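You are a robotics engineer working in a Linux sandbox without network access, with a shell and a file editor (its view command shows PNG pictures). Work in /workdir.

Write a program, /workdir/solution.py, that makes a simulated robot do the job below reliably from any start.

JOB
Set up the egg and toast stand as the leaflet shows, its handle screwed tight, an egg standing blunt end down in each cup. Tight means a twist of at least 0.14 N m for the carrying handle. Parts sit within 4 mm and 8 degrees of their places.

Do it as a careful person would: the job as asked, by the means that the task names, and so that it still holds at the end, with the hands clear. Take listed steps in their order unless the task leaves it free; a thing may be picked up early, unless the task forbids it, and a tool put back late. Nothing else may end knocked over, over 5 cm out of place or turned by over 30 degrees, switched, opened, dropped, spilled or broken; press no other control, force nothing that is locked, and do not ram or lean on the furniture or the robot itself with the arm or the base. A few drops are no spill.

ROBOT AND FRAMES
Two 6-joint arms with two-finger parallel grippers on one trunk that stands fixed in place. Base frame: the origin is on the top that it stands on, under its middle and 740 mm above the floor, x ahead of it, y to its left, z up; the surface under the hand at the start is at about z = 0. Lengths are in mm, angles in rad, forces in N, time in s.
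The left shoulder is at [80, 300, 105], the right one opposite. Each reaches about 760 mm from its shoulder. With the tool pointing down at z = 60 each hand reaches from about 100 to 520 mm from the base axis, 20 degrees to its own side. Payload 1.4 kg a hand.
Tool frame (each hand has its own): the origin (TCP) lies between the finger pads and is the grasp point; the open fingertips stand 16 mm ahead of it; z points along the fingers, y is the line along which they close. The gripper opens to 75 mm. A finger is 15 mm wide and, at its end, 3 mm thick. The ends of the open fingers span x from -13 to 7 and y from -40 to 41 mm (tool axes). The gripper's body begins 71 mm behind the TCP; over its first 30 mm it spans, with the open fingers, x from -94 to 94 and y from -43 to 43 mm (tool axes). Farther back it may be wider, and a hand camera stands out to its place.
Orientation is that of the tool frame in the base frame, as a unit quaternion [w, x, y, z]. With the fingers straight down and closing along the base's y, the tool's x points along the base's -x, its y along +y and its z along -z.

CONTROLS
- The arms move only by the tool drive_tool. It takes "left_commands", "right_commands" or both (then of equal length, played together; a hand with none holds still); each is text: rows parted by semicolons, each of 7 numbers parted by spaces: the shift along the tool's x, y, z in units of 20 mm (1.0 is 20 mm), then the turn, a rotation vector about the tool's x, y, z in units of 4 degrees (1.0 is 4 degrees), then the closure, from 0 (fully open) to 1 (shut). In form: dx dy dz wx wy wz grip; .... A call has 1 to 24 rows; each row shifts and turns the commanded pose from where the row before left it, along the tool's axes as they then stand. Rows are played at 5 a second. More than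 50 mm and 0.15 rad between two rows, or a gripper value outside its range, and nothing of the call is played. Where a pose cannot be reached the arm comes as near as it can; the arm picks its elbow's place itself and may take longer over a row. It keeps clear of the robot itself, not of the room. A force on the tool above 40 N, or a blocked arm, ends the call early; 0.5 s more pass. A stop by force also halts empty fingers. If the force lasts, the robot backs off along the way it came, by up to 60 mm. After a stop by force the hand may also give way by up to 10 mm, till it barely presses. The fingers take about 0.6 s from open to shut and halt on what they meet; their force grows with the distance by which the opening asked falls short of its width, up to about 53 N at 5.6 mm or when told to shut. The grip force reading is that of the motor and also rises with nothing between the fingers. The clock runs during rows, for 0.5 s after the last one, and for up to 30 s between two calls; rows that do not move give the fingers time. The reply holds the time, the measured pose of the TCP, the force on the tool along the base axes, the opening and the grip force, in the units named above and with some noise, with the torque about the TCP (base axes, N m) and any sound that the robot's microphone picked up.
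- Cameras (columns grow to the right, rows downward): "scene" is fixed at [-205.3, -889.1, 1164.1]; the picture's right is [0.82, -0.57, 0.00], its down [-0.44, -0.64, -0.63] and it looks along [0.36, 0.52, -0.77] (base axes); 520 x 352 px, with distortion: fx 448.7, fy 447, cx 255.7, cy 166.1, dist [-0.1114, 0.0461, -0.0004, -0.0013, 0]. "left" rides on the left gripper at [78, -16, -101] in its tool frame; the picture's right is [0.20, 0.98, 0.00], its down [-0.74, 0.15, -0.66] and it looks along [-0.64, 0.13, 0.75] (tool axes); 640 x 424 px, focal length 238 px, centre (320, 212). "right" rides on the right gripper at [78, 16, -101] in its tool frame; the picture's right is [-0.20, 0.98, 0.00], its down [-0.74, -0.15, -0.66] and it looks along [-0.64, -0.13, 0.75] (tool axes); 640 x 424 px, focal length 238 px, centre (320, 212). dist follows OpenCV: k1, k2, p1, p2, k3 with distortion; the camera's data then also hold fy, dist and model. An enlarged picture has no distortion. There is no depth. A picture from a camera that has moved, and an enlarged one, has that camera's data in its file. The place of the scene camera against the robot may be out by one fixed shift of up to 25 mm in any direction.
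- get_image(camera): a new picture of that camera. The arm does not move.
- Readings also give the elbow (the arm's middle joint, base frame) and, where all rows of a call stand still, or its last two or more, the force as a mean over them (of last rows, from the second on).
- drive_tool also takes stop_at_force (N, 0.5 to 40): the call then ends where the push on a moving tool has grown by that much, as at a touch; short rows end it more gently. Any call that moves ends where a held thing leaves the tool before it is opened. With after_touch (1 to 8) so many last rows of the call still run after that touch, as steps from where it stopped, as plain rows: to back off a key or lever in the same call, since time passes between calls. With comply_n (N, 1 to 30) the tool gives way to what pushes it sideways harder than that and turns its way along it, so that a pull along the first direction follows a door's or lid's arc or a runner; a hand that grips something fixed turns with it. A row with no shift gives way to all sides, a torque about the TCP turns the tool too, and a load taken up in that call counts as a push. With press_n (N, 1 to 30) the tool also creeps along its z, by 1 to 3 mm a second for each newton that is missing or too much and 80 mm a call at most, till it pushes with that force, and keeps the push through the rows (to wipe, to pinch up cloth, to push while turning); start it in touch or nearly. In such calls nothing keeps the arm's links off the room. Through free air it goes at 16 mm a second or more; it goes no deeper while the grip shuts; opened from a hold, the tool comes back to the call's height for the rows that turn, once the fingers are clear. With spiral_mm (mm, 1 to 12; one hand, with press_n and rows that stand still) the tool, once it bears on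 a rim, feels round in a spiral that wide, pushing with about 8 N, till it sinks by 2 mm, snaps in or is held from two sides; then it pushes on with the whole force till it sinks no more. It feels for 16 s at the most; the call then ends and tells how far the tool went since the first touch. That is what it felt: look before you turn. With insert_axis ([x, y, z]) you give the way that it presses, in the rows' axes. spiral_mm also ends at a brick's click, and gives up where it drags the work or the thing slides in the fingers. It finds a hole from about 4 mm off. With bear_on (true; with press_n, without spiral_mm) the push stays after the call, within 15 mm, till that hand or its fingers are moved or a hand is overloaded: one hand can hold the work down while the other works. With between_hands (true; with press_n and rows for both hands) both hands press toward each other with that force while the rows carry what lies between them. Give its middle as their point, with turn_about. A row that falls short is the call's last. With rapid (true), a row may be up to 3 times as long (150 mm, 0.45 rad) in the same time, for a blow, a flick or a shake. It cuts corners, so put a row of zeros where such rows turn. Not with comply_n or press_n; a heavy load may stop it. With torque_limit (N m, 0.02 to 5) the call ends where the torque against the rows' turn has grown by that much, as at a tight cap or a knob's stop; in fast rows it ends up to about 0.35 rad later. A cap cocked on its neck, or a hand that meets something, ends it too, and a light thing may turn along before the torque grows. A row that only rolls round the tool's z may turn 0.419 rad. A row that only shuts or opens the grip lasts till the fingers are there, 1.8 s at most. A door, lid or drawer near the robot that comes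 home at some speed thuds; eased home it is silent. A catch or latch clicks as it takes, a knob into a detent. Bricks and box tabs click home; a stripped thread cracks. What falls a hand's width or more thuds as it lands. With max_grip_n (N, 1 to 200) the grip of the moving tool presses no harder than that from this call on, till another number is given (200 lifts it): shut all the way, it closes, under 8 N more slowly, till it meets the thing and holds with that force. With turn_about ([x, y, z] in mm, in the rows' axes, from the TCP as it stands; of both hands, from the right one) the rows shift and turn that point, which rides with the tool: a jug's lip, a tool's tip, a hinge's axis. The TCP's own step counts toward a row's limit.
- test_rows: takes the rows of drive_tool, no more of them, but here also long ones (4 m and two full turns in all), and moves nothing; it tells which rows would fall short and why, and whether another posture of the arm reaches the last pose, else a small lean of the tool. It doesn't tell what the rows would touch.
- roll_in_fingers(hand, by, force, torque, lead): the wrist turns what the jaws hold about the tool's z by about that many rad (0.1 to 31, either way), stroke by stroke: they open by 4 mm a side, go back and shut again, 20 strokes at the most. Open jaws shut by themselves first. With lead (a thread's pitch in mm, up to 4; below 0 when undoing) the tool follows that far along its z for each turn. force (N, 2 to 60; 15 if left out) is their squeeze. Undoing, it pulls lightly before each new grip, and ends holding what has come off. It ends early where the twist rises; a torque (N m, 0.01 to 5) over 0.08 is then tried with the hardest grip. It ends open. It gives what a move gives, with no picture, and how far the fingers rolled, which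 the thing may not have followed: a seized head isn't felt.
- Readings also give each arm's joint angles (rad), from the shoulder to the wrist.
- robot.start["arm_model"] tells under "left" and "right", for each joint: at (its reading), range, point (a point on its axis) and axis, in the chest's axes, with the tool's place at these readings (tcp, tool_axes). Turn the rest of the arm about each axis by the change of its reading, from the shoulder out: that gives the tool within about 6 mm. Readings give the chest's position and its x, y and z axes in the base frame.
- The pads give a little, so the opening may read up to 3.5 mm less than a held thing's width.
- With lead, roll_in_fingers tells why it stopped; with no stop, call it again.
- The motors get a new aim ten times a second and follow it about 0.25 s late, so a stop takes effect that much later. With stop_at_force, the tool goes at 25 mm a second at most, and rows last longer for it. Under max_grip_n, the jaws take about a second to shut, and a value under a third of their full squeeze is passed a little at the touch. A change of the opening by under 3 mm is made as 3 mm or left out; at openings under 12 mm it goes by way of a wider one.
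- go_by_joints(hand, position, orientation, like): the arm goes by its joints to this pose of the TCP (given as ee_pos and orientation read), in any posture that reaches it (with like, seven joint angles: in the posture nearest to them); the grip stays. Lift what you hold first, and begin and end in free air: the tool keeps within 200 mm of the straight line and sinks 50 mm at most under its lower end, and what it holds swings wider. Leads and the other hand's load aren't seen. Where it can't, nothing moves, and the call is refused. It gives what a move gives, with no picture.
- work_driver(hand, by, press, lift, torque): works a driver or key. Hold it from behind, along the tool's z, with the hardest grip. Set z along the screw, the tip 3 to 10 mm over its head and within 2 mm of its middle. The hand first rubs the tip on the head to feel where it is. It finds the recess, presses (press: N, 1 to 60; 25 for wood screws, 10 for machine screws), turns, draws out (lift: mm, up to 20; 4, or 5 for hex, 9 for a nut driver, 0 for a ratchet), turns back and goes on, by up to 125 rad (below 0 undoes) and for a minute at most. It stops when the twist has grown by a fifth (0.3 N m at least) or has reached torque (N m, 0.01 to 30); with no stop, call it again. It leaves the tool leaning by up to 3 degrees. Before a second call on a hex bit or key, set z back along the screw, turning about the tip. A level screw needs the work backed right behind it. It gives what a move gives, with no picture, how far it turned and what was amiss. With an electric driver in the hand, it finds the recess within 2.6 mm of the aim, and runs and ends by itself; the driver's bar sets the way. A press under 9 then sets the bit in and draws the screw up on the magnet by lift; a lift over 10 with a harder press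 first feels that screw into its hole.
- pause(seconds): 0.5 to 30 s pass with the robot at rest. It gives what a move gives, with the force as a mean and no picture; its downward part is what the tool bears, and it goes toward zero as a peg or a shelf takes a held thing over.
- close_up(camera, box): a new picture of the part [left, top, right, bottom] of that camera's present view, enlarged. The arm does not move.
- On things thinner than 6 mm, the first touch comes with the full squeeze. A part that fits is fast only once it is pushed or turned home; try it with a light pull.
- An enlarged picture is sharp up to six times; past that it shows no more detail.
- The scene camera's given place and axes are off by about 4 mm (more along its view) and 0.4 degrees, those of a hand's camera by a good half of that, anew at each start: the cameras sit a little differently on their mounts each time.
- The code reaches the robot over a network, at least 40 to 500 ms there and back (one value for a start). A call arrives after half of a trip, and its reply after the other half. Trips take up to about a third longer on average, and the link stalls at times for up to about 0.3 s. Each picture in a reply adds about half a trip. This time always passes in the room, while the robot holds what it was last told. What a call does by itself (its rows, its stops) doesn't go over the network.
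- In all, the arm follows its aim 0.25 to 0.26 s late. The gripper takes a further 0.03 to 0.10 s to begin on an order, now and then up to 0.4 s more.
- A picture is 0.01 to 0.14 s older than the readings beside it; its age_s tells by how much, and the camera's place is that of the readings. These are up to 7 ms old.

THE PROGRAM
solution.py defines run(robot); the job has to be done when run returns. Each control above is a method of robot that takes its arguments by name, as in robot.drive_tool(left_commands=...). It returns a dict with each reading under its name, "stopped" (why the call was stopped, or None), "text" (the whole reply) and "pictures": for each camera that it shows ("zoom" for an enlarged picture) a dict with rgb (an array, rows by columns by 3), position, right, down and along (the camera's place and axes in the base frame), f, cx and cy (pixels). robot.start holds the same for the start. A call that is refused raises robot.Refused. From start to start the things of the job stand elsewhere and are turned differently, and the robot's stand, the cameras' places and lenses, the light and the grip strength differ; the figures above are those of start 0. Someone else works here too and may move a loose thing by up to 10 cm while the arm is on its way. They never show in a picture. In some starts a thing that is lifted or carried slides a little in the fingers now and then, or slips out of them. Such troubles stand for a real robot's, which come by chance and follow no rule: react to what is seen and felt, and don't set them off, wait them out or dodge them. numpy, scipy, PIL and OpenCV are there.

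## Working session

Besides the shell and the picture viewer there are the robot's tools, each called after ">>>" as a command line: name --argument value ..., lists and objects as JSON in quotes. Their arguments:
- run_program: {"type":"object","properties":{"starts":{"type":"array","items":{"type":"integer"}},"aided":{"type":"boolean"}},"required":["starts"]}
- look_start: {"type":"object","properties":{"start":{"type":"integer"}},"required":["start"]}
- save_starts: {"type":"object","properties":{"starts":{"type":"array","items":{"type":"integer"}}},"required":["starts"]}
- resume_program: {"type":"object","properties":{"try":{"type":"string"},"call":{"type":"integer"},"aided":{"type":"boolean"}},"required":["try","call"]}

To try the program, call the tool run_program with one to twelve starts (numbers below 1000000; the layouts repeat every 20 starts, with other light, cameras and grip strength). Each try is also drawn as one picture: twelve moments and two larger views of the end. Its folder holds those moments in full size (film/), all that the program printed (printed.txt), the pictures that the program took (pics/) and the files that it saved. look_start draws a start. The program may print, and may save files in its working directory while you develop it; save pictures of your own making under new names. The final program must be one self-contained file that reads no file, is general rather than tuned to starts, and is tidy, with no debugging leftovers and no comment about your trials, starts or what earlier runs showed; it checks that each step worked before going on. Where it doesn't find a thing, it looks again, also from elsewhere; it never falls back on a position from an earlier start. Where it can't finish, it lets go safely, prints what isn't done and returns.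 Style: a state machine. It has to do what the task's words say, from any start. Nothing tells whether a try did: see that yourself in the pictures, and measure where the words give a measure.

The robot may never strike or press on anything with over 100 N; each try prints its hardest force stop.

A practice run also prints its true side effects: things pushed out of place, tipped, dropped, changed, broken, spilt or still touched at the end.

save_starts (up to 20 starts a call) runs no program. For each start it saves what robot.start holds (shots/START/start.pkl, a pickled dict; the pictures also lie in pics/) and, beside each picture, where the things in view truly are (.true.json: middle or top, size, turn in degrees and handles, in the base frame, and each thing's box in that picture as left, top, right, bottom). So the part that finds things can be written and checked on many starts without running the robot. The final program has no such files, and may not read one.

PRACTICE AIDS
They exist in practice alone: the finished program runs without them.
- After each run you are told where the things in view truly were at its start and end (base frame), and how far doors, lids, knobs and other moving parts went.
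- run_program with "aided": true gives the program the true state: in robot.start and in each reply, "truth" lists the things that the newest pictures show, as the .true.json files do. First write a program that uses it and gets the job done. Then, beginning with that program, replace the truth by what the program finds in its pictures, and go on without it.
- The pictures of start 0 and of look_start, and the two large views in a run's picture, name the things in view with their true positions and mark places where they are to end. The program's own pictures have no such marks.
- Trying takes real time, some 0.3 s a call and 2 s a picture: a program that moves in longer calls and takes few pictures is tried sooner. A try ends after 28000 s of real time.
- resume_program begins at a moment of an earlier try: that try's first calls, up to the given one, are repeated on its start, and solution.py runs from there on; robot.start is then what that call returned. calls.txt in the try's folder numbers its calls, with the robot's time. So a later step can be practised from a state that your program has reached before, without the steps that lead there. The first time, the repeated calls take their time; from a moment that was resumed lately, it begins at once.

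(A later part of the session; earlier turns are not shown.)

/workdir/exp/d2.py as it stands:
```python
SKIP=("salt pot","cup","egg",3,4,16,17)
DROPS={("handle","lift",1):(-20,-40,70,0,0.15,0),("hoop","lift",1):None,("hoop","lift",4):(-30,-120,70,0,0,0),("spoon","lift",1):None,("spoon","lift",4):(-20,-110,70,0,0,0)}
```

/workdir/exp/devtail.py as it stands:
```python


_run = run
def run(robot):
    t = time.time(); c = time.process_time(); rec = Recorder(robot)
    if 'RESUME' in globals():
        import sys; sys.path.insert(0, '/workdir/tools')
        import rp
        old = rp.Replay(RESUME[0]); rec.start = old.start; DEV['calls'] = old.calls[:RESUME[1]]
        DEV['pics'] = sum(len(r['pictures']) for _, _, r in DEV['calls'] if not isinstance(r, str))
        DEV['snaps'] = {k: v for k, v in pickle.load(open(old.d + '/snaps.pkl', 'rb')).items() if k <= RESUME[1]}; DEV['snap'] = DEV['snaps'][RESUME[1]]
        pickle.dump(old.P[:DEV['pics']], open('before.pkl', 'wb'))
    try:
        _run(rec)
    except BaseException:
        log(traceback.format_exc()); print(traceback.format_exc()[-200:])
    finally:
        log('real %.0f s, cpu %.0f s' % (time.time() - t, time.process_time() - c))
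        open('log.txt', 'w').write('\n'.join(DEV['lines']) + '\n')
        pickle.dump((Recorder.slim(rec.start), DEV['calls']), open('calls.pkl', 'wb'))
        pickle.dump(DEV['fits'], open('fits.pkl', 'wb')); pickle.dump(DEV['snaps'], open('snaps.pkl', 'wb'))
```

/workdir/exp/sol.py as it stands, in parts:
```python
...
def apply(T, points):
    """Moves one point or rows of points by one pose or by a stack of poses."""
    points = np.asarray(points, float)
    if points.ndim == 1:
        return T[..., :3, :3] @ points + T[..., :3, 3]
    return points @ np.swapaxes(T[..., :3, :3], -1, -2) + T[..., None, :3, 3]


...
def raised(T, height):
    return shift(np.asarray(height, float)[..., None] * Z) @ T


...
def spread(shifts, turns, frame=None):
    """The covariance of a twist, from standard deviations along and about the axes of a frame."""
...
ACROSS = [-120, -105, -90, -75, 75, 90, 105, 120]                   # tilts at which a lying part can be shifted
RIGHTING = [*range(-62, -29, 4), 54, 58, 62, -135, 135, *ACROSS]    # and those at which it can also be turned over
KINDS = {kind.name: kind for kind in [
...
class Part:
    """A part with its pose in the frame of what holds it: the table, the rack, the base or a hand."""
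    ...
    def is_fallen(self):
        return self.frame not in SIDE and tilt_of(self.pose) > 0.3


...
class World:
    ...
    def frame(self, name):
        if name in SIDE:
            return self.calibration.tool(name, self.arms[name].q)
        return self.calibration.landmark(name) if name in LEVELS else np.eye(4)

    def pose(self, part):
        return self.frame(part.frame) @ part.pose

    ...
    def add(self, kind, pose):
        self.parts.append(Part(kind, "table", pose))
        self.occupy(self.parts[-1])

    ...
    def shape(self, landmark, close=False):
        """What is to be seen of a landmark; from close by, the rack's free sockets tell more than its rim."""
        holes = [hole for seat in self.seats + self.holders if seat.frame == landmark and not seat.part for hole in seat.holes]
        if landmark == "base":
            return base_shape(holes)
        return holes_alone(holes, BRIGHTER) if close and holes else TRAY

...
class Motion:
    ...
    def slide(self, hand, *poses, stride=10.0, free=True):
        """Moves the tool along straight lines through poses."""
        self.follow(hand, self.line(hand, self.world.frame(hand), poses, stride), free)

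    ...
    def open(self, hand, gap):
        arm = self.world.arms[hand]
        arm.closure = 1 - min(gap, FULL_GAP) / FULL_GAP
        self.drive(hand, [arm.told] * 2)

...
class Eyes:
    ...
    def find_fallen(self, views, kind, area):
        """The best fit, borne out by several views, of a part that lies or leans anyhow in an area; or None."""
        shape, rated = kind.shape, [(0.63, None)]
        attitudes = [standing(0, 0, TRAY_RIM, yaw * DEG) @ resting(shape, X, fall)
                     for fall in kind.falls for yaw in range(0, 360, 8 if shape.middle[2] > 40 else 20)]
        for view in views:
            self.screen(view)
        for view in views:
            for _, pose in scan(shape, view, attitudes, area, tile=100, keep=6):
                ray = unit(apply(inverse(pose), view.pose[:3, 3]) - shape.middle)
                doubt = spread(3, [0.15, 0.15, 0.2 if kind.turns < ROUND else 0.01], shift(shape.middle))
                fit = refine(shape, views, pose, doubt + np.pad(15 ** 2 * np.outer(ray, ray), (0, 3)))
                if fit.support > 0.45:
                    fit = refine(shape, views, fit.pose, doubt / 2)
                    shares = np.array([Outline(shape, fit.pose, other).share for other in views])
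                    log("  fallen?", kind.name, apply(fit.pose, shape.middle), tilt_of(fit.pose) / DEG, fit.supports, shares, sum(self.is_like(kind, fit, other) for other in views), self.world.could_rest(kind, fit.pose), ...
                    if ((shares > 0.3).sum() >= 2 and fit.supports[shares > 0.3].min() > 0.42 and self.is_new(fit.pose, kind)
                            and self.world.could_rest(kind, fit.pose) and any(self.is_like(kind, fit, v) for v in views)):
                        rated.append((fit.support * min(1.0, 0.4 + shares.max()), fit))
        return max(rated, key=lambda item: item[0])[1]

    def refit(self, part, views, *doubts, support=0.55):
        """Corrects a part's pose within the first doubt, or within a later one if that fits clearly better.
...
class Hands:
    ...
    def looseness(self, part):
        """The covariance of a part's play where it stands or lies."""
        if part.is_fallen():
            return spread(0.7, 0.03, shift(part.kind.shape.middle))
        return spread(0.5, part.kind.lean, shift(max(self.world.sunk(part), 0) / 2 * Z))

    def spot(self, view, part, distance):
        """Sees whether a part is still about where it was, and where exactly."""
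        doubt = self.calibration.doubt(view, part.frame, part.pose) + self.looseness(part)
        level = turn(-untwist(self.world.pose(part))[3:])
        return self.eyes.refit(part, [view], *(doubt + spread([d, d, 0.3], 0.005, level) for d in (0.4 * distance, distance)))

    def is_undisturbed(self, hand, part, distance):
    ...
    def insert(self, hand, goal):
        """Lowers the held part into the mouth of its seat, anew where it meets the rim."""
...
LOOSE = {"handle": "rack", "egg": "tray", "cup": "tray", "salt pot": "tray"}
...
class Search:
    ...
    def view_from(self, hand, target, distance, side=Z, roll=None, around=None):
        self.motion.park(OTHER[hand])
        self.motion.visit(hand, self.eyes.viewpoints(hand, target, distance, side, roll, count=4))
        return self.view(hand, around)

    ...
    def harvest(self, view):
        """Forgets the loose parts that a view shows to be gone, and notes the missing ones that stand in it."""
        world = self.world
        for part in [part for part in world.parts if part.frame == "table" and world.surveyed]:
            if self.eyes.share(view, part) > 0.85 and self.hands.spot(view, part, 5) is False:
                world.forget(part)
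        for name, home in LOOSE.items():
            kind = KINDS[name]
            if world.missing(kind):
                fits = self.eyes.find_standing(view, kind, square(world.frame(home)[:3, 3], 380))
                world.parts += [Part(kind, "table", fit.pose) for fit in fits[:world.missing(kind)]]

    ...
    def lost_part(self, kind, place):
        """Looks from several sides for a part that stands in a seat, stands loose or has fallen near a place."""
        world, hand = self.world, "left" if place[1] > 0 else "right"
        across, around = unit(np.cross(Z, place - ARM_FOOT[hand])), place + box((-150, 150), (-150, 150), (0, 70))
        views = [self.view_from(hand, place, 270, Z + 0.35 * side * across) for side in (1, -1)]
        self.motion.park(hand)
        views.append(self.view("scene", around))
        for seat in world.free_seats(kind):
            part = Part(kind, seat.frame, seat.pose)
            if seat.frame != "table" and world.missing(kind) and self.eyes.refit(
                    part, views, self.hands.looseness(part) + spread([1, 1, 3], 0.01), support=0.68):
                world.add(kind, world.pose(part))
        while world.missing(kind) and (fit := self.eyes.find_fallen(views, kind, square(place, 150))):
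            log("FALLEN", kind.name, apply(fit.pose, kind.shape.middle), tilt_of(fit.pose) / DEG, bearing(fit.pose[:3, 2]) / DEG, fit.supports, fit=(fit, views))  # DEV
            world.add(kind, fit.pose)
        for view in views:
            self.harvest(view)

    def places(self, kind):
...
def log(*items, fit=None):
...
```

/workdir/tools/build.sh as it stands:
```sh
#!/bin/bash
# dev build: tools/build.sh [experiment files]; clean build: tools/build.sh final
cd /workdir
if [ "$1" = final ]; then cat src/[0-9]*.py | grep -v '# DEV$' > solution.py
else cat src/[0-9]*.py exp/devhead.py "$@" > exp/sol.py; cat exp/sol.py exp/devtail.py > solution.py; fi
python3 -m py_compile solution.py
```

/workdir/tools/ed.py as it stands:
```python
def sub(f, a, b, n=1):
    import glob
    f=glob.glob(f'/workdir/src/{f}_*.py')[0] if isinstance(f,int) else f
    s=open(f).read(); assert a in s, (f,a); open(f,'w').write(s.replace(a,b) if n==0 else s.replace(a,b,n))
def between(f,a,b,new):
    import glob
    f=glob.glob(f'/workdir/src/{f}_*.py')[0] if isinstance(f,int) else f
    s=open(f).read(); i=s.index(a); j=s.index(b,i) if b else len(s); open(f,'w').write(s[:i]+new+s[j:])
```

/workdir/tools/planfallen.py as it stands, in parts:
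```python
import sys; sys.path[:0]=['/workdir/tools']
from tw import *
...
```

```bash
cd /workdir; sed -i 's/len(t)<2200 else t\[:1900\]/len(t)<4200 else t[:3900]/' tools/sum.py; python3 tools/sum.py 24 | sed 's/the commanded pose is now the measured one//' | grep -v -e "not in the fingers" -e LOST -e thud -e "real " | cut -c1-170 | head -c 8000
```

```text
024_start12
 | 22 handle R15 
  29 75s SETBACK the right arm does not reach
  ...hTssssssss (0.38,0.51) 0.2,-0.8,0° | 141 hoop R24* 
  148 286s DROP hoop [431.6 8.7 35.4]
   | 160 hoop Rw32* W....hT | 192 hoop R8 W...h..hT  0.7,-0.7,0° | 234 hoop R32 
  246 456s DROP hoop [410.3 -60.4 101.5]
  270 533s FALLEN hoop [464.9 -124.5 9.5] 83.03 37.63 [0.77 0.64 0.66] #217
   | 270 hoop R90*  | 288 hoop Rw58* 
  298 606s   ! drive_tool ['stopped in row 3 (right hand): the held thing left the tool; ']
  299 608s SETBACK the right arm was stopped: stopped in row 3 (right hand): the held thing left the tool; 
  316 662s FALLEN hoop [344.7 -19.8 9.1] 91.50 -70.46 [0.74 0.54 0.59] #284
  330 720s FALLEN hoop [341.1 -18.8 7.1] 82.07 -74.83 [0.73 0.00 0.56] #333
   | 330 hoop Rw58* 
  339 750s SETBACK the hoop cannot be seated as it is held
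  344 756s SETBACK the hoop cannot be seated as it is held
   | 358 hoop Rw62* W..hT | 388 hoop R0 
  389 837s SETBACK the right arm has no free way
   | 392 hoop R0 W..hT  0.8,-0.8,5° | 427 spoon R15 
  438 917s DROP spoon [256.0 -31.6 33.3]
   | 450 spoon R15 ..hT  1.2,-2.0,2° | 475 spoon R15 ....hT  1.3,-1.9,2°
  513 1043s FINAL xxx-----------xx-- worst 1.8 -0.5 5 2
024_start15
 | 16 handle R25 
  25 58s DROP handle [371.3 -21.8 95.2]
  36 80s FALLEN handle [460.7 -22.1 14.6] 85.96 25.73 [0.58 0.78 0.55] #45
   | 36 handle L120* 
  54 119s SETBACK the handle is not where it was let go
  74 177s FALLEN handle [149.3 107.2 14.5] 85.55 -99.72 [0.68 0.73 0.51] #77
   | 74 handle R38 ...h..hTssssssss (0.72,0.55) 0.0,-0.4,0° | 198 hoop Rw52* 
  204 389s DROP hoop [445.3 74.5 29.6]
  274 631s FALLEN hoop [446.3 98.1 43.9] 40.55 89.18 [0.84 0.54 0.00] #347
   | 274 hoop R90* 
  276 650s SETBACK the hoop or a part near it is not where it was
  287 673s FALLEN hoop [445.7 96.5 43.6] 38.16 89.82 [0.89 0.54 0.00] #374
   | 287 hoop R90*  | 306 hoop Rw62 
  325 746s FALLEN hoop [129.6 -69.4 3.8] 88.63 81.05 [0.71 0.60 0.00] #411
   | 325 hoop Rw62 
   | 393 hoop L32* .hT | 417 hoop R8 
  429 1036s DROP hoop [247.1 -299.8 100.8]
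   | 434 hoop L32* .hT | 457 hoop R8 W.....hT  0.5,-0.6,0° | 495 hoop L32 W....hT  0.8,-0.5,3° | 528 spoon R15 
  536 1183s DROP spoon [268.3 26.3 31.9]
   | 558 spoon R15 ....h...hT  1.4,1.4,2° | 594 spoon R25 ...hTW.hT  1.0,0.7,1°
  647 1353s FINAL xxx-----------xx-- worst 2.1 -0.3 3 1
024_start16
 | 18 handle R15 
  27 65s DROP handle [341.1 -27.8 95.4]
  38 87s FALLEN handle [403.2 3.8 16.1] 87.89 26.43 [0.77 0.67 0.77] #56
   | 38 handle R90*  | 58 handle R62 ....h...hTssssssss (0.45,0.68) 0.1,-0.5,0° | 181 hoop Rw48 
  187 357s DROP hoop [403.3 53.5 30.8]
  199 383s FALLEN hoop [405.4 80.4 39.2] 47.09 88.42 [0.86 0.65 0.00] #136
   | 199 hoop Lw42 ...hT  0.8,-2.0,1° | 226 hoop L28 W...h.hT  0.5,-1.0,1° | 262 spoon R10 
  271 524s DROP spoon [229.5 14.9 33.9]
   | 293 spoon R5 ...hT  0.4,-0.4,1° | 318 spoon R20 ..h.h..hT  1.2,0.7,2°
  364 700s FINAL xxx-----------xx-- worst 1.7 0.3 2 2
024_start19
 | 16 handle R15 
  25 65s DROP handle [330.0 -12.5 98.3]
  36 87s FALLEN handle [370.5 44.4 14.9] 85.42 54.12 [0.64 0.78 0.00] #54
   | 36 handle R120*  | 53 handle R62 ..hTssssssss (0.58,0.54) 0.1,-0.6,0° | 162 hoop Rw40 
  169 341s DROP hoop [395.2 77.7 29.3]
  W.....h....hT  0.7,-0.6,5° | 220 hoop Rw32 W.h..hT  0.9,-0.6,5° | 252 spoon R10 
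  260 498s DROP spoon [226.1 25.5 33.1]
  .....h.
  277 522s   ! drive_tool ['stopped in row 1 (right hand): the held thing left the tool; ']
  278 523s SETBACK the right arm was stopped: stopped in row 1 (right hand): the held thing left the tool; 
  290 552s FALLEN spoon [388.5 -23.2 20.6] 104.56 56.18 [0.89 0.89 0.00] #201
   | 290 spoon L54* ..h....hTW.h.hT.hT..hT.hT...hT
  368 662s SETBACK the spoon does not go in
  .hTW.h...hT.hT..hT
  426 726s SETBACK the spoon is not where it was let go
  438 758s FALLEN spoon [245.0 -9.0 16.7] 108.30 -69.77 [0.87 0.88 0.00] #300
   | 438 spoon R90*  | 457 spoon R62* 
  469 824s DROP spoon [158.2 -276.8 96.1]
  482 859s FALLEN spoon [152.4 -232.6 9.5] 91.79 95.87 [0.99 0.90 0.23] #350
   | 482 spoon R62* ..h..hTW...h..hT | 529 spoon R0 ....hT  1.8,2.5,1° | 557 spoon R15 .hT  1.3,3.9,2°
  592 1050s FINAL xxx-----------xx-- worst 1.4 -0.1 5 2
```

```bash
cd /workdir && awk '($1+0>=306 && $1+0<=316)||($1+0>=325 && $1+0<=334)' runs/024_start15/log.txt | grep -v -e sight -e "refit cup" -e "refit egg" -e "fallen?"| cut -c1-150 | head -30;  awk '($1+0>=288 && $1+0<=299)||($1+0>=330 && $1+0<=340)||($1+0>=358 && $1+0<=368)' runs/024_start12/log.txt | grep -v -e sight -e "refit cup" -e "refit egg" -e "fallen?" -e == | cut -c1-150 | head -40
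```

```text
306 711s refit hoop table [-0.96 1.16 -1.19] [28.9 4.2 16.1] [0.65] [139] sd [0.09 0.24 0.07] #381
306 711s == choose
306 711s PLAN hoop right 64.20 62 [0.0 13.5 52.9] to base [-25.0 0.0] 0 False 10.65
306 711s == fetch
308 716s refit hoop table [0.2 -3.4 -0.6] [-25.8 -17.6 45.3] [0.75] [148] sd [0.17 0.88 0.24] #383
310 718s refit hoop table [-0.39 -0.89 0.01] [-30.6 -4.0 22.8] [0.75] [140] sd [0.13 0.70 0.22] #385
315 725s gripped hoop 0.00 [-0.7 -3.7 3.1]
315 725s SETBACK the hoop is not in the fingers as it should be
315 725s == recover
316 728s LOST hoop [174.2 -113.3 7.7]
325 746s refit hoop base [-0.0 0.5 -6.7] [29.7 1.3 2.6] [0.12 0.25 0.25] [81, 36, 48] sd [0.44 0.81 0.65] #393
325 746s refit hoop base [1.64 -0.27 1.60] [37.5 10.0 16.1] [0.22 0.15] [45, 48] sd [0.55 1.04 1.17] #394
325 746s refit hoop base [-0.04 0.68 -2.17] [51.7 0.1 -1.5] [0.12 0.11 0.23] [50, 19, 56] sd [0.37 0.89 1.80] #395
325 746s refit hoop base [-0.52 0.27 -1.42] [63.0 -3.0 0.8] [0.10 0.16] [48, 55] sd [0.62 1.12 1.87] #396
325 746s refit hoop base [0.36 0.09 -2.96] [5.3 3.2 -6.8] [0.08 0.26 0.31] [24, 38, 80] sd [0.52 0.89 0.56] #397
325 746s refit hoop base [-0.97 -0.73 -1.89] [-29.5 -5.9 -9.8] [0.10 0.18] [42, 83] sd [0.51 0.76 0.88] #398
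325 746s refit hoop base [1.0 0.3 -4.2] [32.9 6.2 -0.5] [0.00 0.39 0.17] [0, 36, 78] sd [0.53 0.95 0.71] #399
325 746s refit hoop base [0.8 0.3 -4.5] [37.8 2.6 3.3] [0.26 0.32] [78, 34] sd [0.52 1.00 0.61] #400
325 746s refit hoop rack [-0.41 0.23 -0.75] [-60.4 -1.7 -2.5] [0.05 0.00 0.00] [73, 0, 0] sd [1.08 1.12 2.14] #401
325 746s refit hoop rack [-0.07 0.05 -0.28] [-7.3 -0.3 -1.1] [0.00 0.04] [0, 74] sd [1.08 1.12 1.27] #402
325 746s FALLEN hoop [129.6 -69.4 3.8] 88.63 81.05 [0.71 0.60 0.00] #411
325 746s refit hoop table [1.87 -1.08 1.08] [2.5 -34.8 -4.6] [0.65] [144] sd [0.76 1.12 0.43] #413
325 746s == choose
325 746s PLAN hoop right 64.20 62 [0.0 13.5 52.9] to base [-25.0 0.0] 0 False 12.83
325 746s == fetch
327 767s refit hoop table [-2.19 0.36 -0.54] [2.3 43.6 1.0] [0.64] [148] sd [0.19 0.86 0.30] #415
329 769s refit hoop table [-0.43 -0.25 -0.19] [-2.7 3.4 3.8] [0.56] [148] sd [0.16 0.74 0.25] #417
334 776s gripped hoop 0.00 [-2.6 -0.9 5.2]
334 776s SETBACK the hoop is not in the fingers as it should be
334 776s == recover
288 587s refit hoop table [0.31 -0.06 1.19] [5.6 -15.7 -7.6] [0.63 0.48] [129, 128] sd [0.12 0.29 0.12] #232
288 587s PLAN hoop right 64.20 58 [0.0 13.2 53.9] to base [48.0 0.0] 0 True 5.97
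290 596s refit hoop table [-1.21 -2.66 1.47] [-14.7 -6.9 19.7] [0.64] [148] sd [0.15 0.91 0.22] #234
292 598s refit hoop table [-0.29 -0.19 -0.74] [-3.7 6.0 10.8] [0.57] [148] sd [0.13 0.73 0.23] #236
297 605s gripped hoop 62.70 [0.01 0.06 2.45]
298 606s   ! drive_tool ['stopped in row 3 (right hand): the held thing left the tool; the commanded pose is now the measured one']
299 608s SETBACK the right arm was stopped: stopped in row 3 (right hand): the held thing left the tool; the commanded pose is now the measured one
330 720s refit hoop base [0.79 0.27 -1.12] [175.2 3.0 4.1] [0.36 0.00 0.09] [22, 9, 44] sd [0.65 1.04 1.14] #315
330 720s refit hoop base [0.63 0.08 -2.40] [62.5 2.8 1.4] [0.02 0.23] [43, 48] sd [0.81 1.17 1.90] #316
330 720s refit hoop base [1.23 -0.37 -1.49] [66.4 5.2 3.7] [0.21 0.08 0.09] [42, 39, 65] sd [0.72 1.12 1.13] #317
330 720s refit hoop base [1.67 -0.61 -0.98] [60.6 7.1 6.2] [0.12 0.26] [65, 42] sd [0.72 1.06 1.45] #318
330 720s refit hoop base [0.10 0.10 0.26] [88.2 0.5 -0.9] [0.27 0.09 0.13] [33, 34, 62] sd [0.71 0.85 1.51] #319
330 720s refit hoop base [0.03 0.21 -0.26] [55.4 -0.1 -0.1] [0.14 0.26] [64, 35] sd [0.78 1.10 2.02] #320
330 720s refit hoop rack [0.62 0.24 -0.06] [8.2 3.5 1.0] [0.18 0.00 0.27] [33, 0, 44] sd [0.74 0.73 2.29] #321
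330 720s refit hoop rack [-0.19 0.21 1.29] [-0.6 -1.1 -11.5] [0.27 0.27] [33, 44] sd [0.72 0.66 2.41] #322
330 720s refit hoop rack [0.00 0.00 0.00] [0.00 0.00 0.00] [0.00 0.00 0.00] [0, 0, 0] sd [1.1 1.2 3.0] #323
330 720s FALLEN hoop [341.1 -18.8 7.1] 82.07 -74.83 [0.73 0.00 0.56] #333
330 720s refit hoop table [0.20 -0.87 0.27] [-18.5 2.7 -4.8] [0.55] [141] sd [0.46 1.14 0.40] #334
330 720s PLAN hoop right 64.20 58 [0.0 13.2 53.9] to base [48.0 0.0] 0 True 6.61
332 740s refit hoop table [1.37 0.80 -1.10] [16.2 18.7 2.5] [0.62] [148] sd [0.21 0.94 0.29] #336
334 743s refit hoop table [0.57 0.52 1.50] [1.3 17.6 -29.6] [0.62] [144] sd [0.18 0.81 0.30] #338
337 748s gripped hoop 63.60 [0.38 -0.94 -2.19]
339 750s refit hoop right [-0.0 6.0 2.0] [160.4 21.8 -44.4] [0.74] [126] sd [0.18 0.88 0.22] #339
339 750s SETBACK the hoop cannot be seated as it is held
358 782s refit hoop table [0.42 -1.53 0.02] [-5.9 -2.0 12.9] [0.75] [148] sd [0.06 0.36 0.05] #349
358 782s PLAN hoop right 64.20 62 [0.0 13.5 52.9] to base [48.0 0.0] 0 True 10.74
358 782s tight route right 5.79 3.18 7.39
360 787s refit hoop table [-0.13 0.57 0.11] [-15.5 -10.8 -11.8] [0.66] [148] sd [0.20 0.91 0.30] #351
362 790s refit hoop table [-0.73 -1.34 -0.49] [-26.7 -4.8 4.0] [0.68] [148] sd [0.15 0.77 0.24] #353
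365 794s gripped hoop 63.60 [-0.12 -1.01 0.69]
367 796s refit hoop right [-0.49 1.08 0.30] [1.8 3.3 -4.3] [0.71] [128] sd [0.15 0.82 0.23] #354
367 796s tight route right 4.71 4.71 16.42
```

```bash
cd /workdir && awk '($1+0>=335 && $1+0<=393)||($1+0>=205 && $1+0<=273)' runs/024_start15/log.txt | grep "fallen?" | tr -d '[' | awk '(($5-155)^2+($6+71)^2<30^2 && $1>330) || (($5-446)^2+($6-98)^2<30^2 && $1<300)' | cut -c1-150 | head -30
```

```text
218 418s   fallen? hoop 447.1 125.4 31.2] 6.05 0.75 0.77 0.00] 0.96 0.15 0.00] 3 True #135
218 418s   fallen? hoop 446.7 97.1 44.6] 38.00 0.83 0.49 0.00] 0.70 0.78 0.02] 3 True #137
344 798s   fallen? hoop 156.0 -72.2 5.8] 92.93 0.47 0.57 0.00] 1.00 1.00 0.00] 3 True #435
344 798s   fallen? hoop 155.6 -72.9 6.1] 91.84 0.53 0.51 0.00] 1.00 1.00 0.00] 3 True #436
344 798s   fallen? hoop 156.0 -72.1 5.8] 93.02 0.47 0.56 0.00] 1.00 1.00 0.00] 3 True #438
344 798s   fallen? hoop 156.0 -72.2 5.8] 92.91 0.47 0.57 0.00] 1.00 1.00 0.00] 3 True #439
344 798s   fallen? hoop 155.6 -73.5 6.3] 90.96 0.51 0.49 0.00] 1.00 1.00 0.00] 3 True #440
```

```bash
cd /workdir && cat > /tmp/d.py <<'E'
import glob,re,numpy as np,collections
out=collections.defaultdict(list)
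for d in sorted(glob.glob('/workdir/runs/02[1-4]*')):
    C=collections.defaultdict(list); F={}
    for l in open(d+'/log.txt'):
        l=l.replace('salt pot','salt'); v=re.findall(r'\[([^]]*)\]',l); p=l.split()
        if 'fallen?' in l:
            m,s,sh=[np.array(x.split(),float) for x in v]
            if (sh>.3).sum()>=2 and p[-2]=='True' and p[-3]!='0': C[(p[0],p[3])].append((s@sh/sh.sum()*min(1,.4+sh.max()),s[sh>.3].min(),m,p[-1]))
        if 'FALLEN' in l: F[(p[0],p[3])]=np.array(v[0].split(),float)
    for k,c in C.items():
        far=[x for x in c if k not in F or np.linalg.norm(x[2]-F[k])>15]
        b=max(far,key=lambda x:x[0]) if far else None
        out[k[1]].append('%s:%s %s%s'%(d[-11:].replace('_start',':'),k[0],'T%.2f '%max(x[0] for x in c) if k in F else '','o%.2f/%.2f@%d,%d,%d%s'%(b[0],b[1],*b[2],b[3]) if b else ''))
for k,v in out.items(): print(k,' | '.join(v))
E
python3 /tmp/d.py | head -c 3500
```

```text
cup 021:27:413 T0.77  | 021:27:437 T0.85  | 022:43:377 T0.66  | 022:62:314 T0.90  | 022:66:388 T0.90  | 023:10:88 T0.91 o0.62/0.37@228,-429,29#126 | 023:10:172 T0.95  | 023:14:119 T0.86  | 023:14:163 T0.67 o0.58/0.47@292,-74,8#186 | 023:14:226 T0.90  | 023:17:83 T0.73  | 023:17:128 T0.89  | 023:17:178 T0.81  | 023:17:230 T0.76  | /023:8:132 T0.65 o0.56/0.36@116,-354,15#149
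salt 023:10:40 T0.94  | 023:14:46 T0.92  | 023:17:37 T0.84  | /023:8:41 T0.77  | /023:8:80 T0.79 
hoop 024:12:257 o0.58/0.54@466,-125,8#168 | 024:12:270 T0.71 o0.60/0.49@546,-115,18#208 | 024:12:309 o0.63/0.47@343,-16,5#255 | 024:12:316 T0.64 o0.53/0.21@485,105,41#283 | 024:12:324 o0.63/0.58@340,-13,8#306 | 024:12:330 T0.63 o0.51/0.40@277,-197,24#329 | 024:15:218 o0.64/0.49@446,97,44#137 | 024:15:226 o0.54/0.34@367,-11,42#162 | 024:15:232 o0.56/0.55@502,-317,44#185 | 024:15:238 o0.51/0.29@8,8,42#208 | 024:15:274 T0.70 o0.49/0.14@422,240,20#346 | 024:15:287 T0.70 o0.70/0.68@445,126,39#369 | 024:15:325 T0.64 o0.45/0.13@342,-27,32#403 | 024:15:344 o0.52/0.47@156,-72,5#435 | 024:15:350 o0.58/0.28@517,-89,21#469 | 024:15:358 o0.57/0.38@379,-10,44#497 | 024:15:364 o0.74/0.71@446,125,44#514 | 024:15:371 o0.55/0.33@287,-360,27#535 | 024:15:385 o0.43/0.42@422,-358,21#585 | 024:16:199 T0.77 
handle 024:15:36 T0.67  | 024:15:66 o0.59/0.42@148,107,12#64 | 024:15:74 T0.64  | 024:16:38 T0.73  | 024:19:36 T0.71 
spoon 024:15:550 o0.59/0.59@235,-124,13#747 | 024:16:285 o0.57/0.41@173,137,8#204 | 024:19:290 T0.87 o0.57/0.53@370,-49,25#192 | 024:19:438 T0.88 o0.74/0.74@230,30,29#294 | 024:19:482 T0.88 o0.79/0.72@271,-211,18#347
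```

```bash
cd /workdir && cat > /tmp/e.py <<'E'
import sys; sys.path.insert(0,'/workdir/tools')
from ed import *
sub(7,'shape, rated = kind.shape, [(0.63, None)]','shape, rated = kind.shape, [(0.48, None)]')
sub(8,'''        return self.eyes.refit(part, [view], *(doubt + spread([d, d, 0.3], 0.005, level) for d in (0.4 * distance, distance)))
''','''        doubts = [doubt + spread([d, d, 0.3], 0.005, level) for d in (0.4 * distance, distance)]
        return self.eyes.refit(part, [view], *doubts, support=0.46 if part.is_fallen() and not part.kind.tones else 0.55)
''')
sub(8,'''        if part.is_fallen():
            motion.slide(hand, raised(world.pose(part) @ plan.grasp, -3), stride=2, free=False)
''','''        for depth in (3, 6, 9) if part.is_fallen() else ():
            motion.slide(hand, raised(world.pose(part) @ plan.grasp, -depth), stride=2, free=False)
            if (world.frame(hand) - world.pose(part) @ plan.grasp)[2, 3] < -0.5:
                break
''')
sub(9,'''            world.add(kind, fit.pose)
        for view in views:
            self.harvest(view)
''','''            part, middle = Part(kind, "table", fit.pose), apply(fit.pose, kind.shape.middle)
            if fit.support < 0.7 and not self.hands.spot(self.view_from(hand, middle, 190), part, 3):
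                break
            world.add(kind, fit.pose)
        for view in views:
            self.harvest(view)
''')
sub(9,'''        for part in [part for part in world.parts if part.frame == "table" and world.surveyed]:
''','''        for part in [part for part in world.parts if part.frame == "table" and part.kind.name in LOOSE and world.surveyed]:
''')
sub(5,'54, 58, 62, -135','58, 62, 65, -135')
E
python3 /tmp/e.py; cat > exp/d3.py <<'E'
SKIP=("handle","hoop","salt pot","spoon",8,9,12,13)
DROPS={("egg","lift",1):None,("egg","lift",3):(-35,25,0,0,0,0),("cup","lift",1):(60,40,60,0.2,0.2,0)}
E
tools/build.sh exp/d3.py
```

```text
(no output)
```

>>> run_program --starts '[6,7,9]' --aided true

```text
start 6: the program ran to its end; ended at 406 s after 189 calls; force stops 0; side effects: none; picture: runs/025_start6/film.png
truly, at the start (base frame, mm): cruet base middle [341.0, -132.0, 17.0], turned -128.0 degrees; toast hoop middle [443.0, 260.0, 47.0], turned -90.0 degrees; egg cup middle [273.0, -347.0, 25.0], turned -90.0 degrees; boiled egg middle [443.0, -314.0, 31.0], turned -174.0 degrees; egg spoon middle [270.0, 255.0, 57.0], turned -90.0 degrees; toast hoop middle [443.0, 215.0, 47.0], turned -90.0 degrees; egg cup middle [273.0, -430.0, 25.0], turned -90.0 degrees; boiled egg middle [385.0, -350.0, 31.0], turned -90.0 degrees; egg spoon middle [270.0, 195.0, 57.0], turned -90.0 degrees; toast hoop middle [443.0, 170.0, 47.0], turned -90.0 degrees; egg cup middle [246.0, -496.0, 25.0], turned 102.0 degrees; boiled egg middle [463.0, -430.0, 31.0], turned -90.0 degrees; egg spoon middle [270.0, 135.0, 57.0], turned -90.0 degrees; toast hoop middle [443.0, 125.0, 47.0], turned -90.0 degrees; egg cup middle [357.0, -517.0, 25.0], turned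 -90.0 degrees; boiled egg middle [385.0, -430.0, 31.0], turned -90.0 degrees
truly, at the end (base frame, mm): cruet base middle [341.0, -132.0, 17.0], turned -128.0 degrees; toast hoop middle [443.0, 260.0, 47.0], turned -90.0 degrees; egg cup middle [315.0, -230.0, 29.0], turned -41.0 degrees; boiled egg middle [443.0, -314.0, 31.0], turned -174.0 degrees; egg spoon middle [270.0, 255.0, 57.0], turned -90.0 degrees; toast hoop middle [443.0, 215.0, 47.0], turned -90.0 degrees; egg cup middle [273.0, -430.0, 25.0], turned -90.0 degrees; boiled egg middle [252.0, -180.0, 63.0], turned -55.0 degrees; egg spoon middle [270.0, 195.0, 57.0], turned -90.0 degrees; toast hoop middle [443.0, 170.0, 47.0], turned -90.0 degrees; egg cup middle [252.0, -180.0, 29.0], turned -147.0 degrees; boiled egg middle [463.0, -430.0, 31.0], turned -90.0 degrees; egg spoon middle [270.0, 135.0, 57.0], turned -90.0 degrees; toast hoop middle [443.0, 125.0, 47.0], turned -90.0 degrees; egg cup middle [357.0, -517.0, 25.0], turned -90.0 degrees; boiled egg middle [315.0, -230.0, 64.0], turned -53.0 degrees
Setback: the cup is not in the fingers as it should be
Setback: the egg is not in the fingers as it should be
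Setback: the right arm was stopped: stopped in row 3 (right hand): the held thing left the tool; the commanded pose is now the measured one
Setback: the egg is not in the fingers as it should be
Setback: the right arm was stopped: stopped in row 2 (right hand): the held thing left the tool; the commanded pose is now the measured one
Not done: handle, hoop, hoop, hoop, hoop, salt pot, cup, cup, egg, egg, spoon, spoon, spoon, spoon.

start 7: the program ran to its end; ended at 396 s after 246 calls; force stops 0; side effects: none; picture: runs/025_start7/film.png
truly, at the start (base frame, mm): cruet base middle [350.0, -270.0, 17.0], turned -6.0 degrees; toast hoop middle [435.0, 159.0, 47.0], turned -91.0 degrees; egg cup middle [263.0, -441.0, 25.0], turned -88.0 degrees; boiled egg middle [453.0, -437.0, 31.0], turned -88.0 degrees; egg spoon middle [262.0, 156.0, 57.0], turned -91.0 degrees; toast hoop middle [434.0, 114.0, 47.0], turned -91.0 degrees; egg cup middle [267.0, -547.0, 25.0], turned -141.0 degrees; boiled egg middle [375.0, -440.0, 31.0], turned -88.0 degrees; egg spoon middle [261.0, 96.0, 57.0], turned -91.0 degrees; toast hoop middle [434.0, 69.0, 47.0], turned -91.0 degrees; egg cup middle [236.0, -647.0, 25.0], turned 142.0 degrees; boiled egg middle [456.0, -517.0, 31.0], turned -88.0 degrees; egg spoon middle [260.0, 36.0, 57.0], turned -91.0 degrees; egg cup middle [353.0, -608.0, 25.0], turned -88.0 degrees; boiled egg middle [378.0, -520.0, 31.0], turned -88.0 degrees; egg spoon middle [259.0, -24.0, 57.0], turned -91.0 degrees
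truly, at the end (base frame, mm): cruet base middle [350.0, -270.0, 17.0], turned -6.0 degrees; toast hoop middle [435.0, 159.0, 47.0], turned -91.0 degrees; egg cup middle [448.0, -239.0, 29.0], turned 2.0 degrees; boiled egg middle [438.0, -319.0, 64.0], turned -153.0 degrees; toast hoop middle [434.0, 114.0, 47.0], turned -91.0 degrees; egg cup middle [438.0, -319.0, 29.0], turned -102.0 degrees; boiled egg middle [376.0, -440.0, 31.0], turned -110.0 degrees; toast hoop middle [434.0, 69.0, 47.0], turned -91.0 degrees; egg cup middle [236.0, -647.0, 25.0], turned 142.0 degrees; boiled egg middle [456.0, -517.0, 31.0], turned -88.0 degrees; toast hoop middle [433.0, 24.0, 47.0], turned -91.0 degrees; egg cup middle [353.0, -608.0, 25.0], turned -88.0 degrees; boiled egg middle [448.0, -239.0, 63.0], turned 52.0 degrees; salt pot middle [430.0, -597.0, 33.0], turned 52.0 degrees; carrying handle middle [394.0, -28.0, 61.0], turned -91.0 degrees; green tray middle [358.0, -526.0, 6.0], turned -88.0 degrees
Setback: the cup is not in the fingers as it should be
Setback: the egg is not in the fingers as it should be
Setback: the egg does not go home
Setback: the egg does not go home
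Setback: the egg is not in the fingers as it should be
Setback: the right arm was stopped: stopped in row 7 (right hand): the held thing left the tool; the commanded pose is now the measured one
Not done: handle, hoop, hoop, hoop, hoop, salt pot, cup, cup, egg, egg, spoon, spoon, spoon, spoon.

start 9: the program ran to its end; ended at 631 s after 355 calls; force stops 0; side effects: none; picture: runs/025_start9/film.png
truly, at the start (base frame, mm): cruet base middle [279.0, -283.0, 17.0], turned -92.0 degrees; toast hoop middle [301.0, 108.0, 47.0], turned -87.0 degrees; egg cup middle [173.0, -497.0, 25.0], turned -90.0 degrees; boiled egg middle [362.0, -464.0, 31.0], turned 107.0 degrees; egg spoon middle [128.0, 93.0, 57.0], turned -87.0 degrees; toast hoop middle [304.0, 63.0, 47.0], turned -87.0 degrees; egg cup middle [173.0, -580.0, 25.0], turned -90.0 degrees; boiled egg middle [285.0, -500.0, 31.0], turned -90.0 degrees; egg spoon middle [132.0, 33.0, 57.0], turned -87.0 degrees; toast hoop middle [306.0, 18.0, 47.0], turned -87.0 degrees; egg cup middle [-43.0, -547.0, 21.0], turned 128.0 degrees; boiled egg middle [363.0, -580.0, 31.0], turned -90.0 degrees; egg spoon middle [136.0, -27.0, 57.0], turned -87.0 degrees; toast hoop middle [309.0, -27.0, 47.0], turned -87.0 degrees; egg cup middle [284.0, -673.0, 25.0], turned -154.0 degrees; boiled egg middle [285.0, -580.0, 31.0], turned -90.0 degrees
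truly, at the end (base frame, mm): cruet base middle [279.0, -283.0, 17.0], turned -92.0 degrees; toast hoop middle [301.0, 108.0, 47.0], turned -87.0 degrees; egg cup middle [342.0, 249.0, 20.0], turned -119.0 degrees; boiled egg middle [237.0, -375.0, 63.0], turned -89.0 degrees; egg spoon middle [128.0, 93.0, 57.0], turned -87.0 degrees; toast hoop middle [304.0, 63.0, 47.0], turned -87.0 degrees; egg cup middle [237.0, -374.0, 29.0], turned -46.0 degrees; boiled egg middle [317.0, -377.0, 63.0], turned -77.0 degrees; egg spoon middle [132.0, 33.0, 57.0], turned -87.0 degrees; toast hoop middle [306.0, 18.0, 47.0], turned -87.0 degrees; egg cup middle [317.0, -376.0, 29.0], turned -129.0 degrees; boiled egg middle [363.0, -580.0, 31.0], turned -90.0 degrees; egg spoon middle [136.0, -27.0, 57.0], turned -87.0 degrees; toast hoop middle [309.0, -27.0, 47.0], turned -87.0 degrees; egg cup middle [284.0, -673.0, 25.0], turned -154.0 degrees; boiled egg middle [285.0, -580.0, 31.0], turned -90.0 degrees
Setback: the cup is not in the fingers as it should be
Setback: the cup does not show in the fingers
Setback: the cup does not show in the fingers
Setback: the cup does not show in the fingers
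Setback: the cup does not show in the fingers
Setback: the cup is not where it was let go
Setback: the left arm was stopped: stopped in row 18 (left hand): the arm was blocked (forearm on something outside); the commanded pose is now the measured one
Setback: the left arm was stopped: stopped in row 13 (left hand): the arm was blocked; the commanded pose is now the measured one
Setback: the left arm was stopped: stopped in row 18 (left hand): the arm was blocked (forearm on something outside); the commanded pose is now the measured one
Setback: the left arm was stopped: stopped in row 13 (left hand): the arm was blocked; the commanded pose is now the measured one
Setback: the left arm was stopped: stopped in row 18 (left hand): the arm was blocked (forearm on something outside); the commanded pose is now the measured one
Setback: the left arm was stopped: stopped in row 18 (left hand): the arm was blocked (forearm on something outside); the commanded pose is now the measured one
Setback: the left arm was stopped: stopped in row 18 (left hand): the arm was blocked (forearm on something outside); the commanded pose is now the measured one
Setback: the left arm was stopped: stopped in row 18 (left hand): the arm was blocked (forearm on something outside); the commanded pose is now the measured one
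Setback: the egg is not in the fingers as it should be
Setback: the right arm was stopped: stopped in row 4 (right hand): the held thing left the tool; the commanded pose is now the measured one
Setback: the egg is not in the fingers as it should be
Not done: handle, hoop, hoop, hoop, hoop, salt pot, cup, cup, egg, egg, spoon, spoon, spoon, spoon.
```

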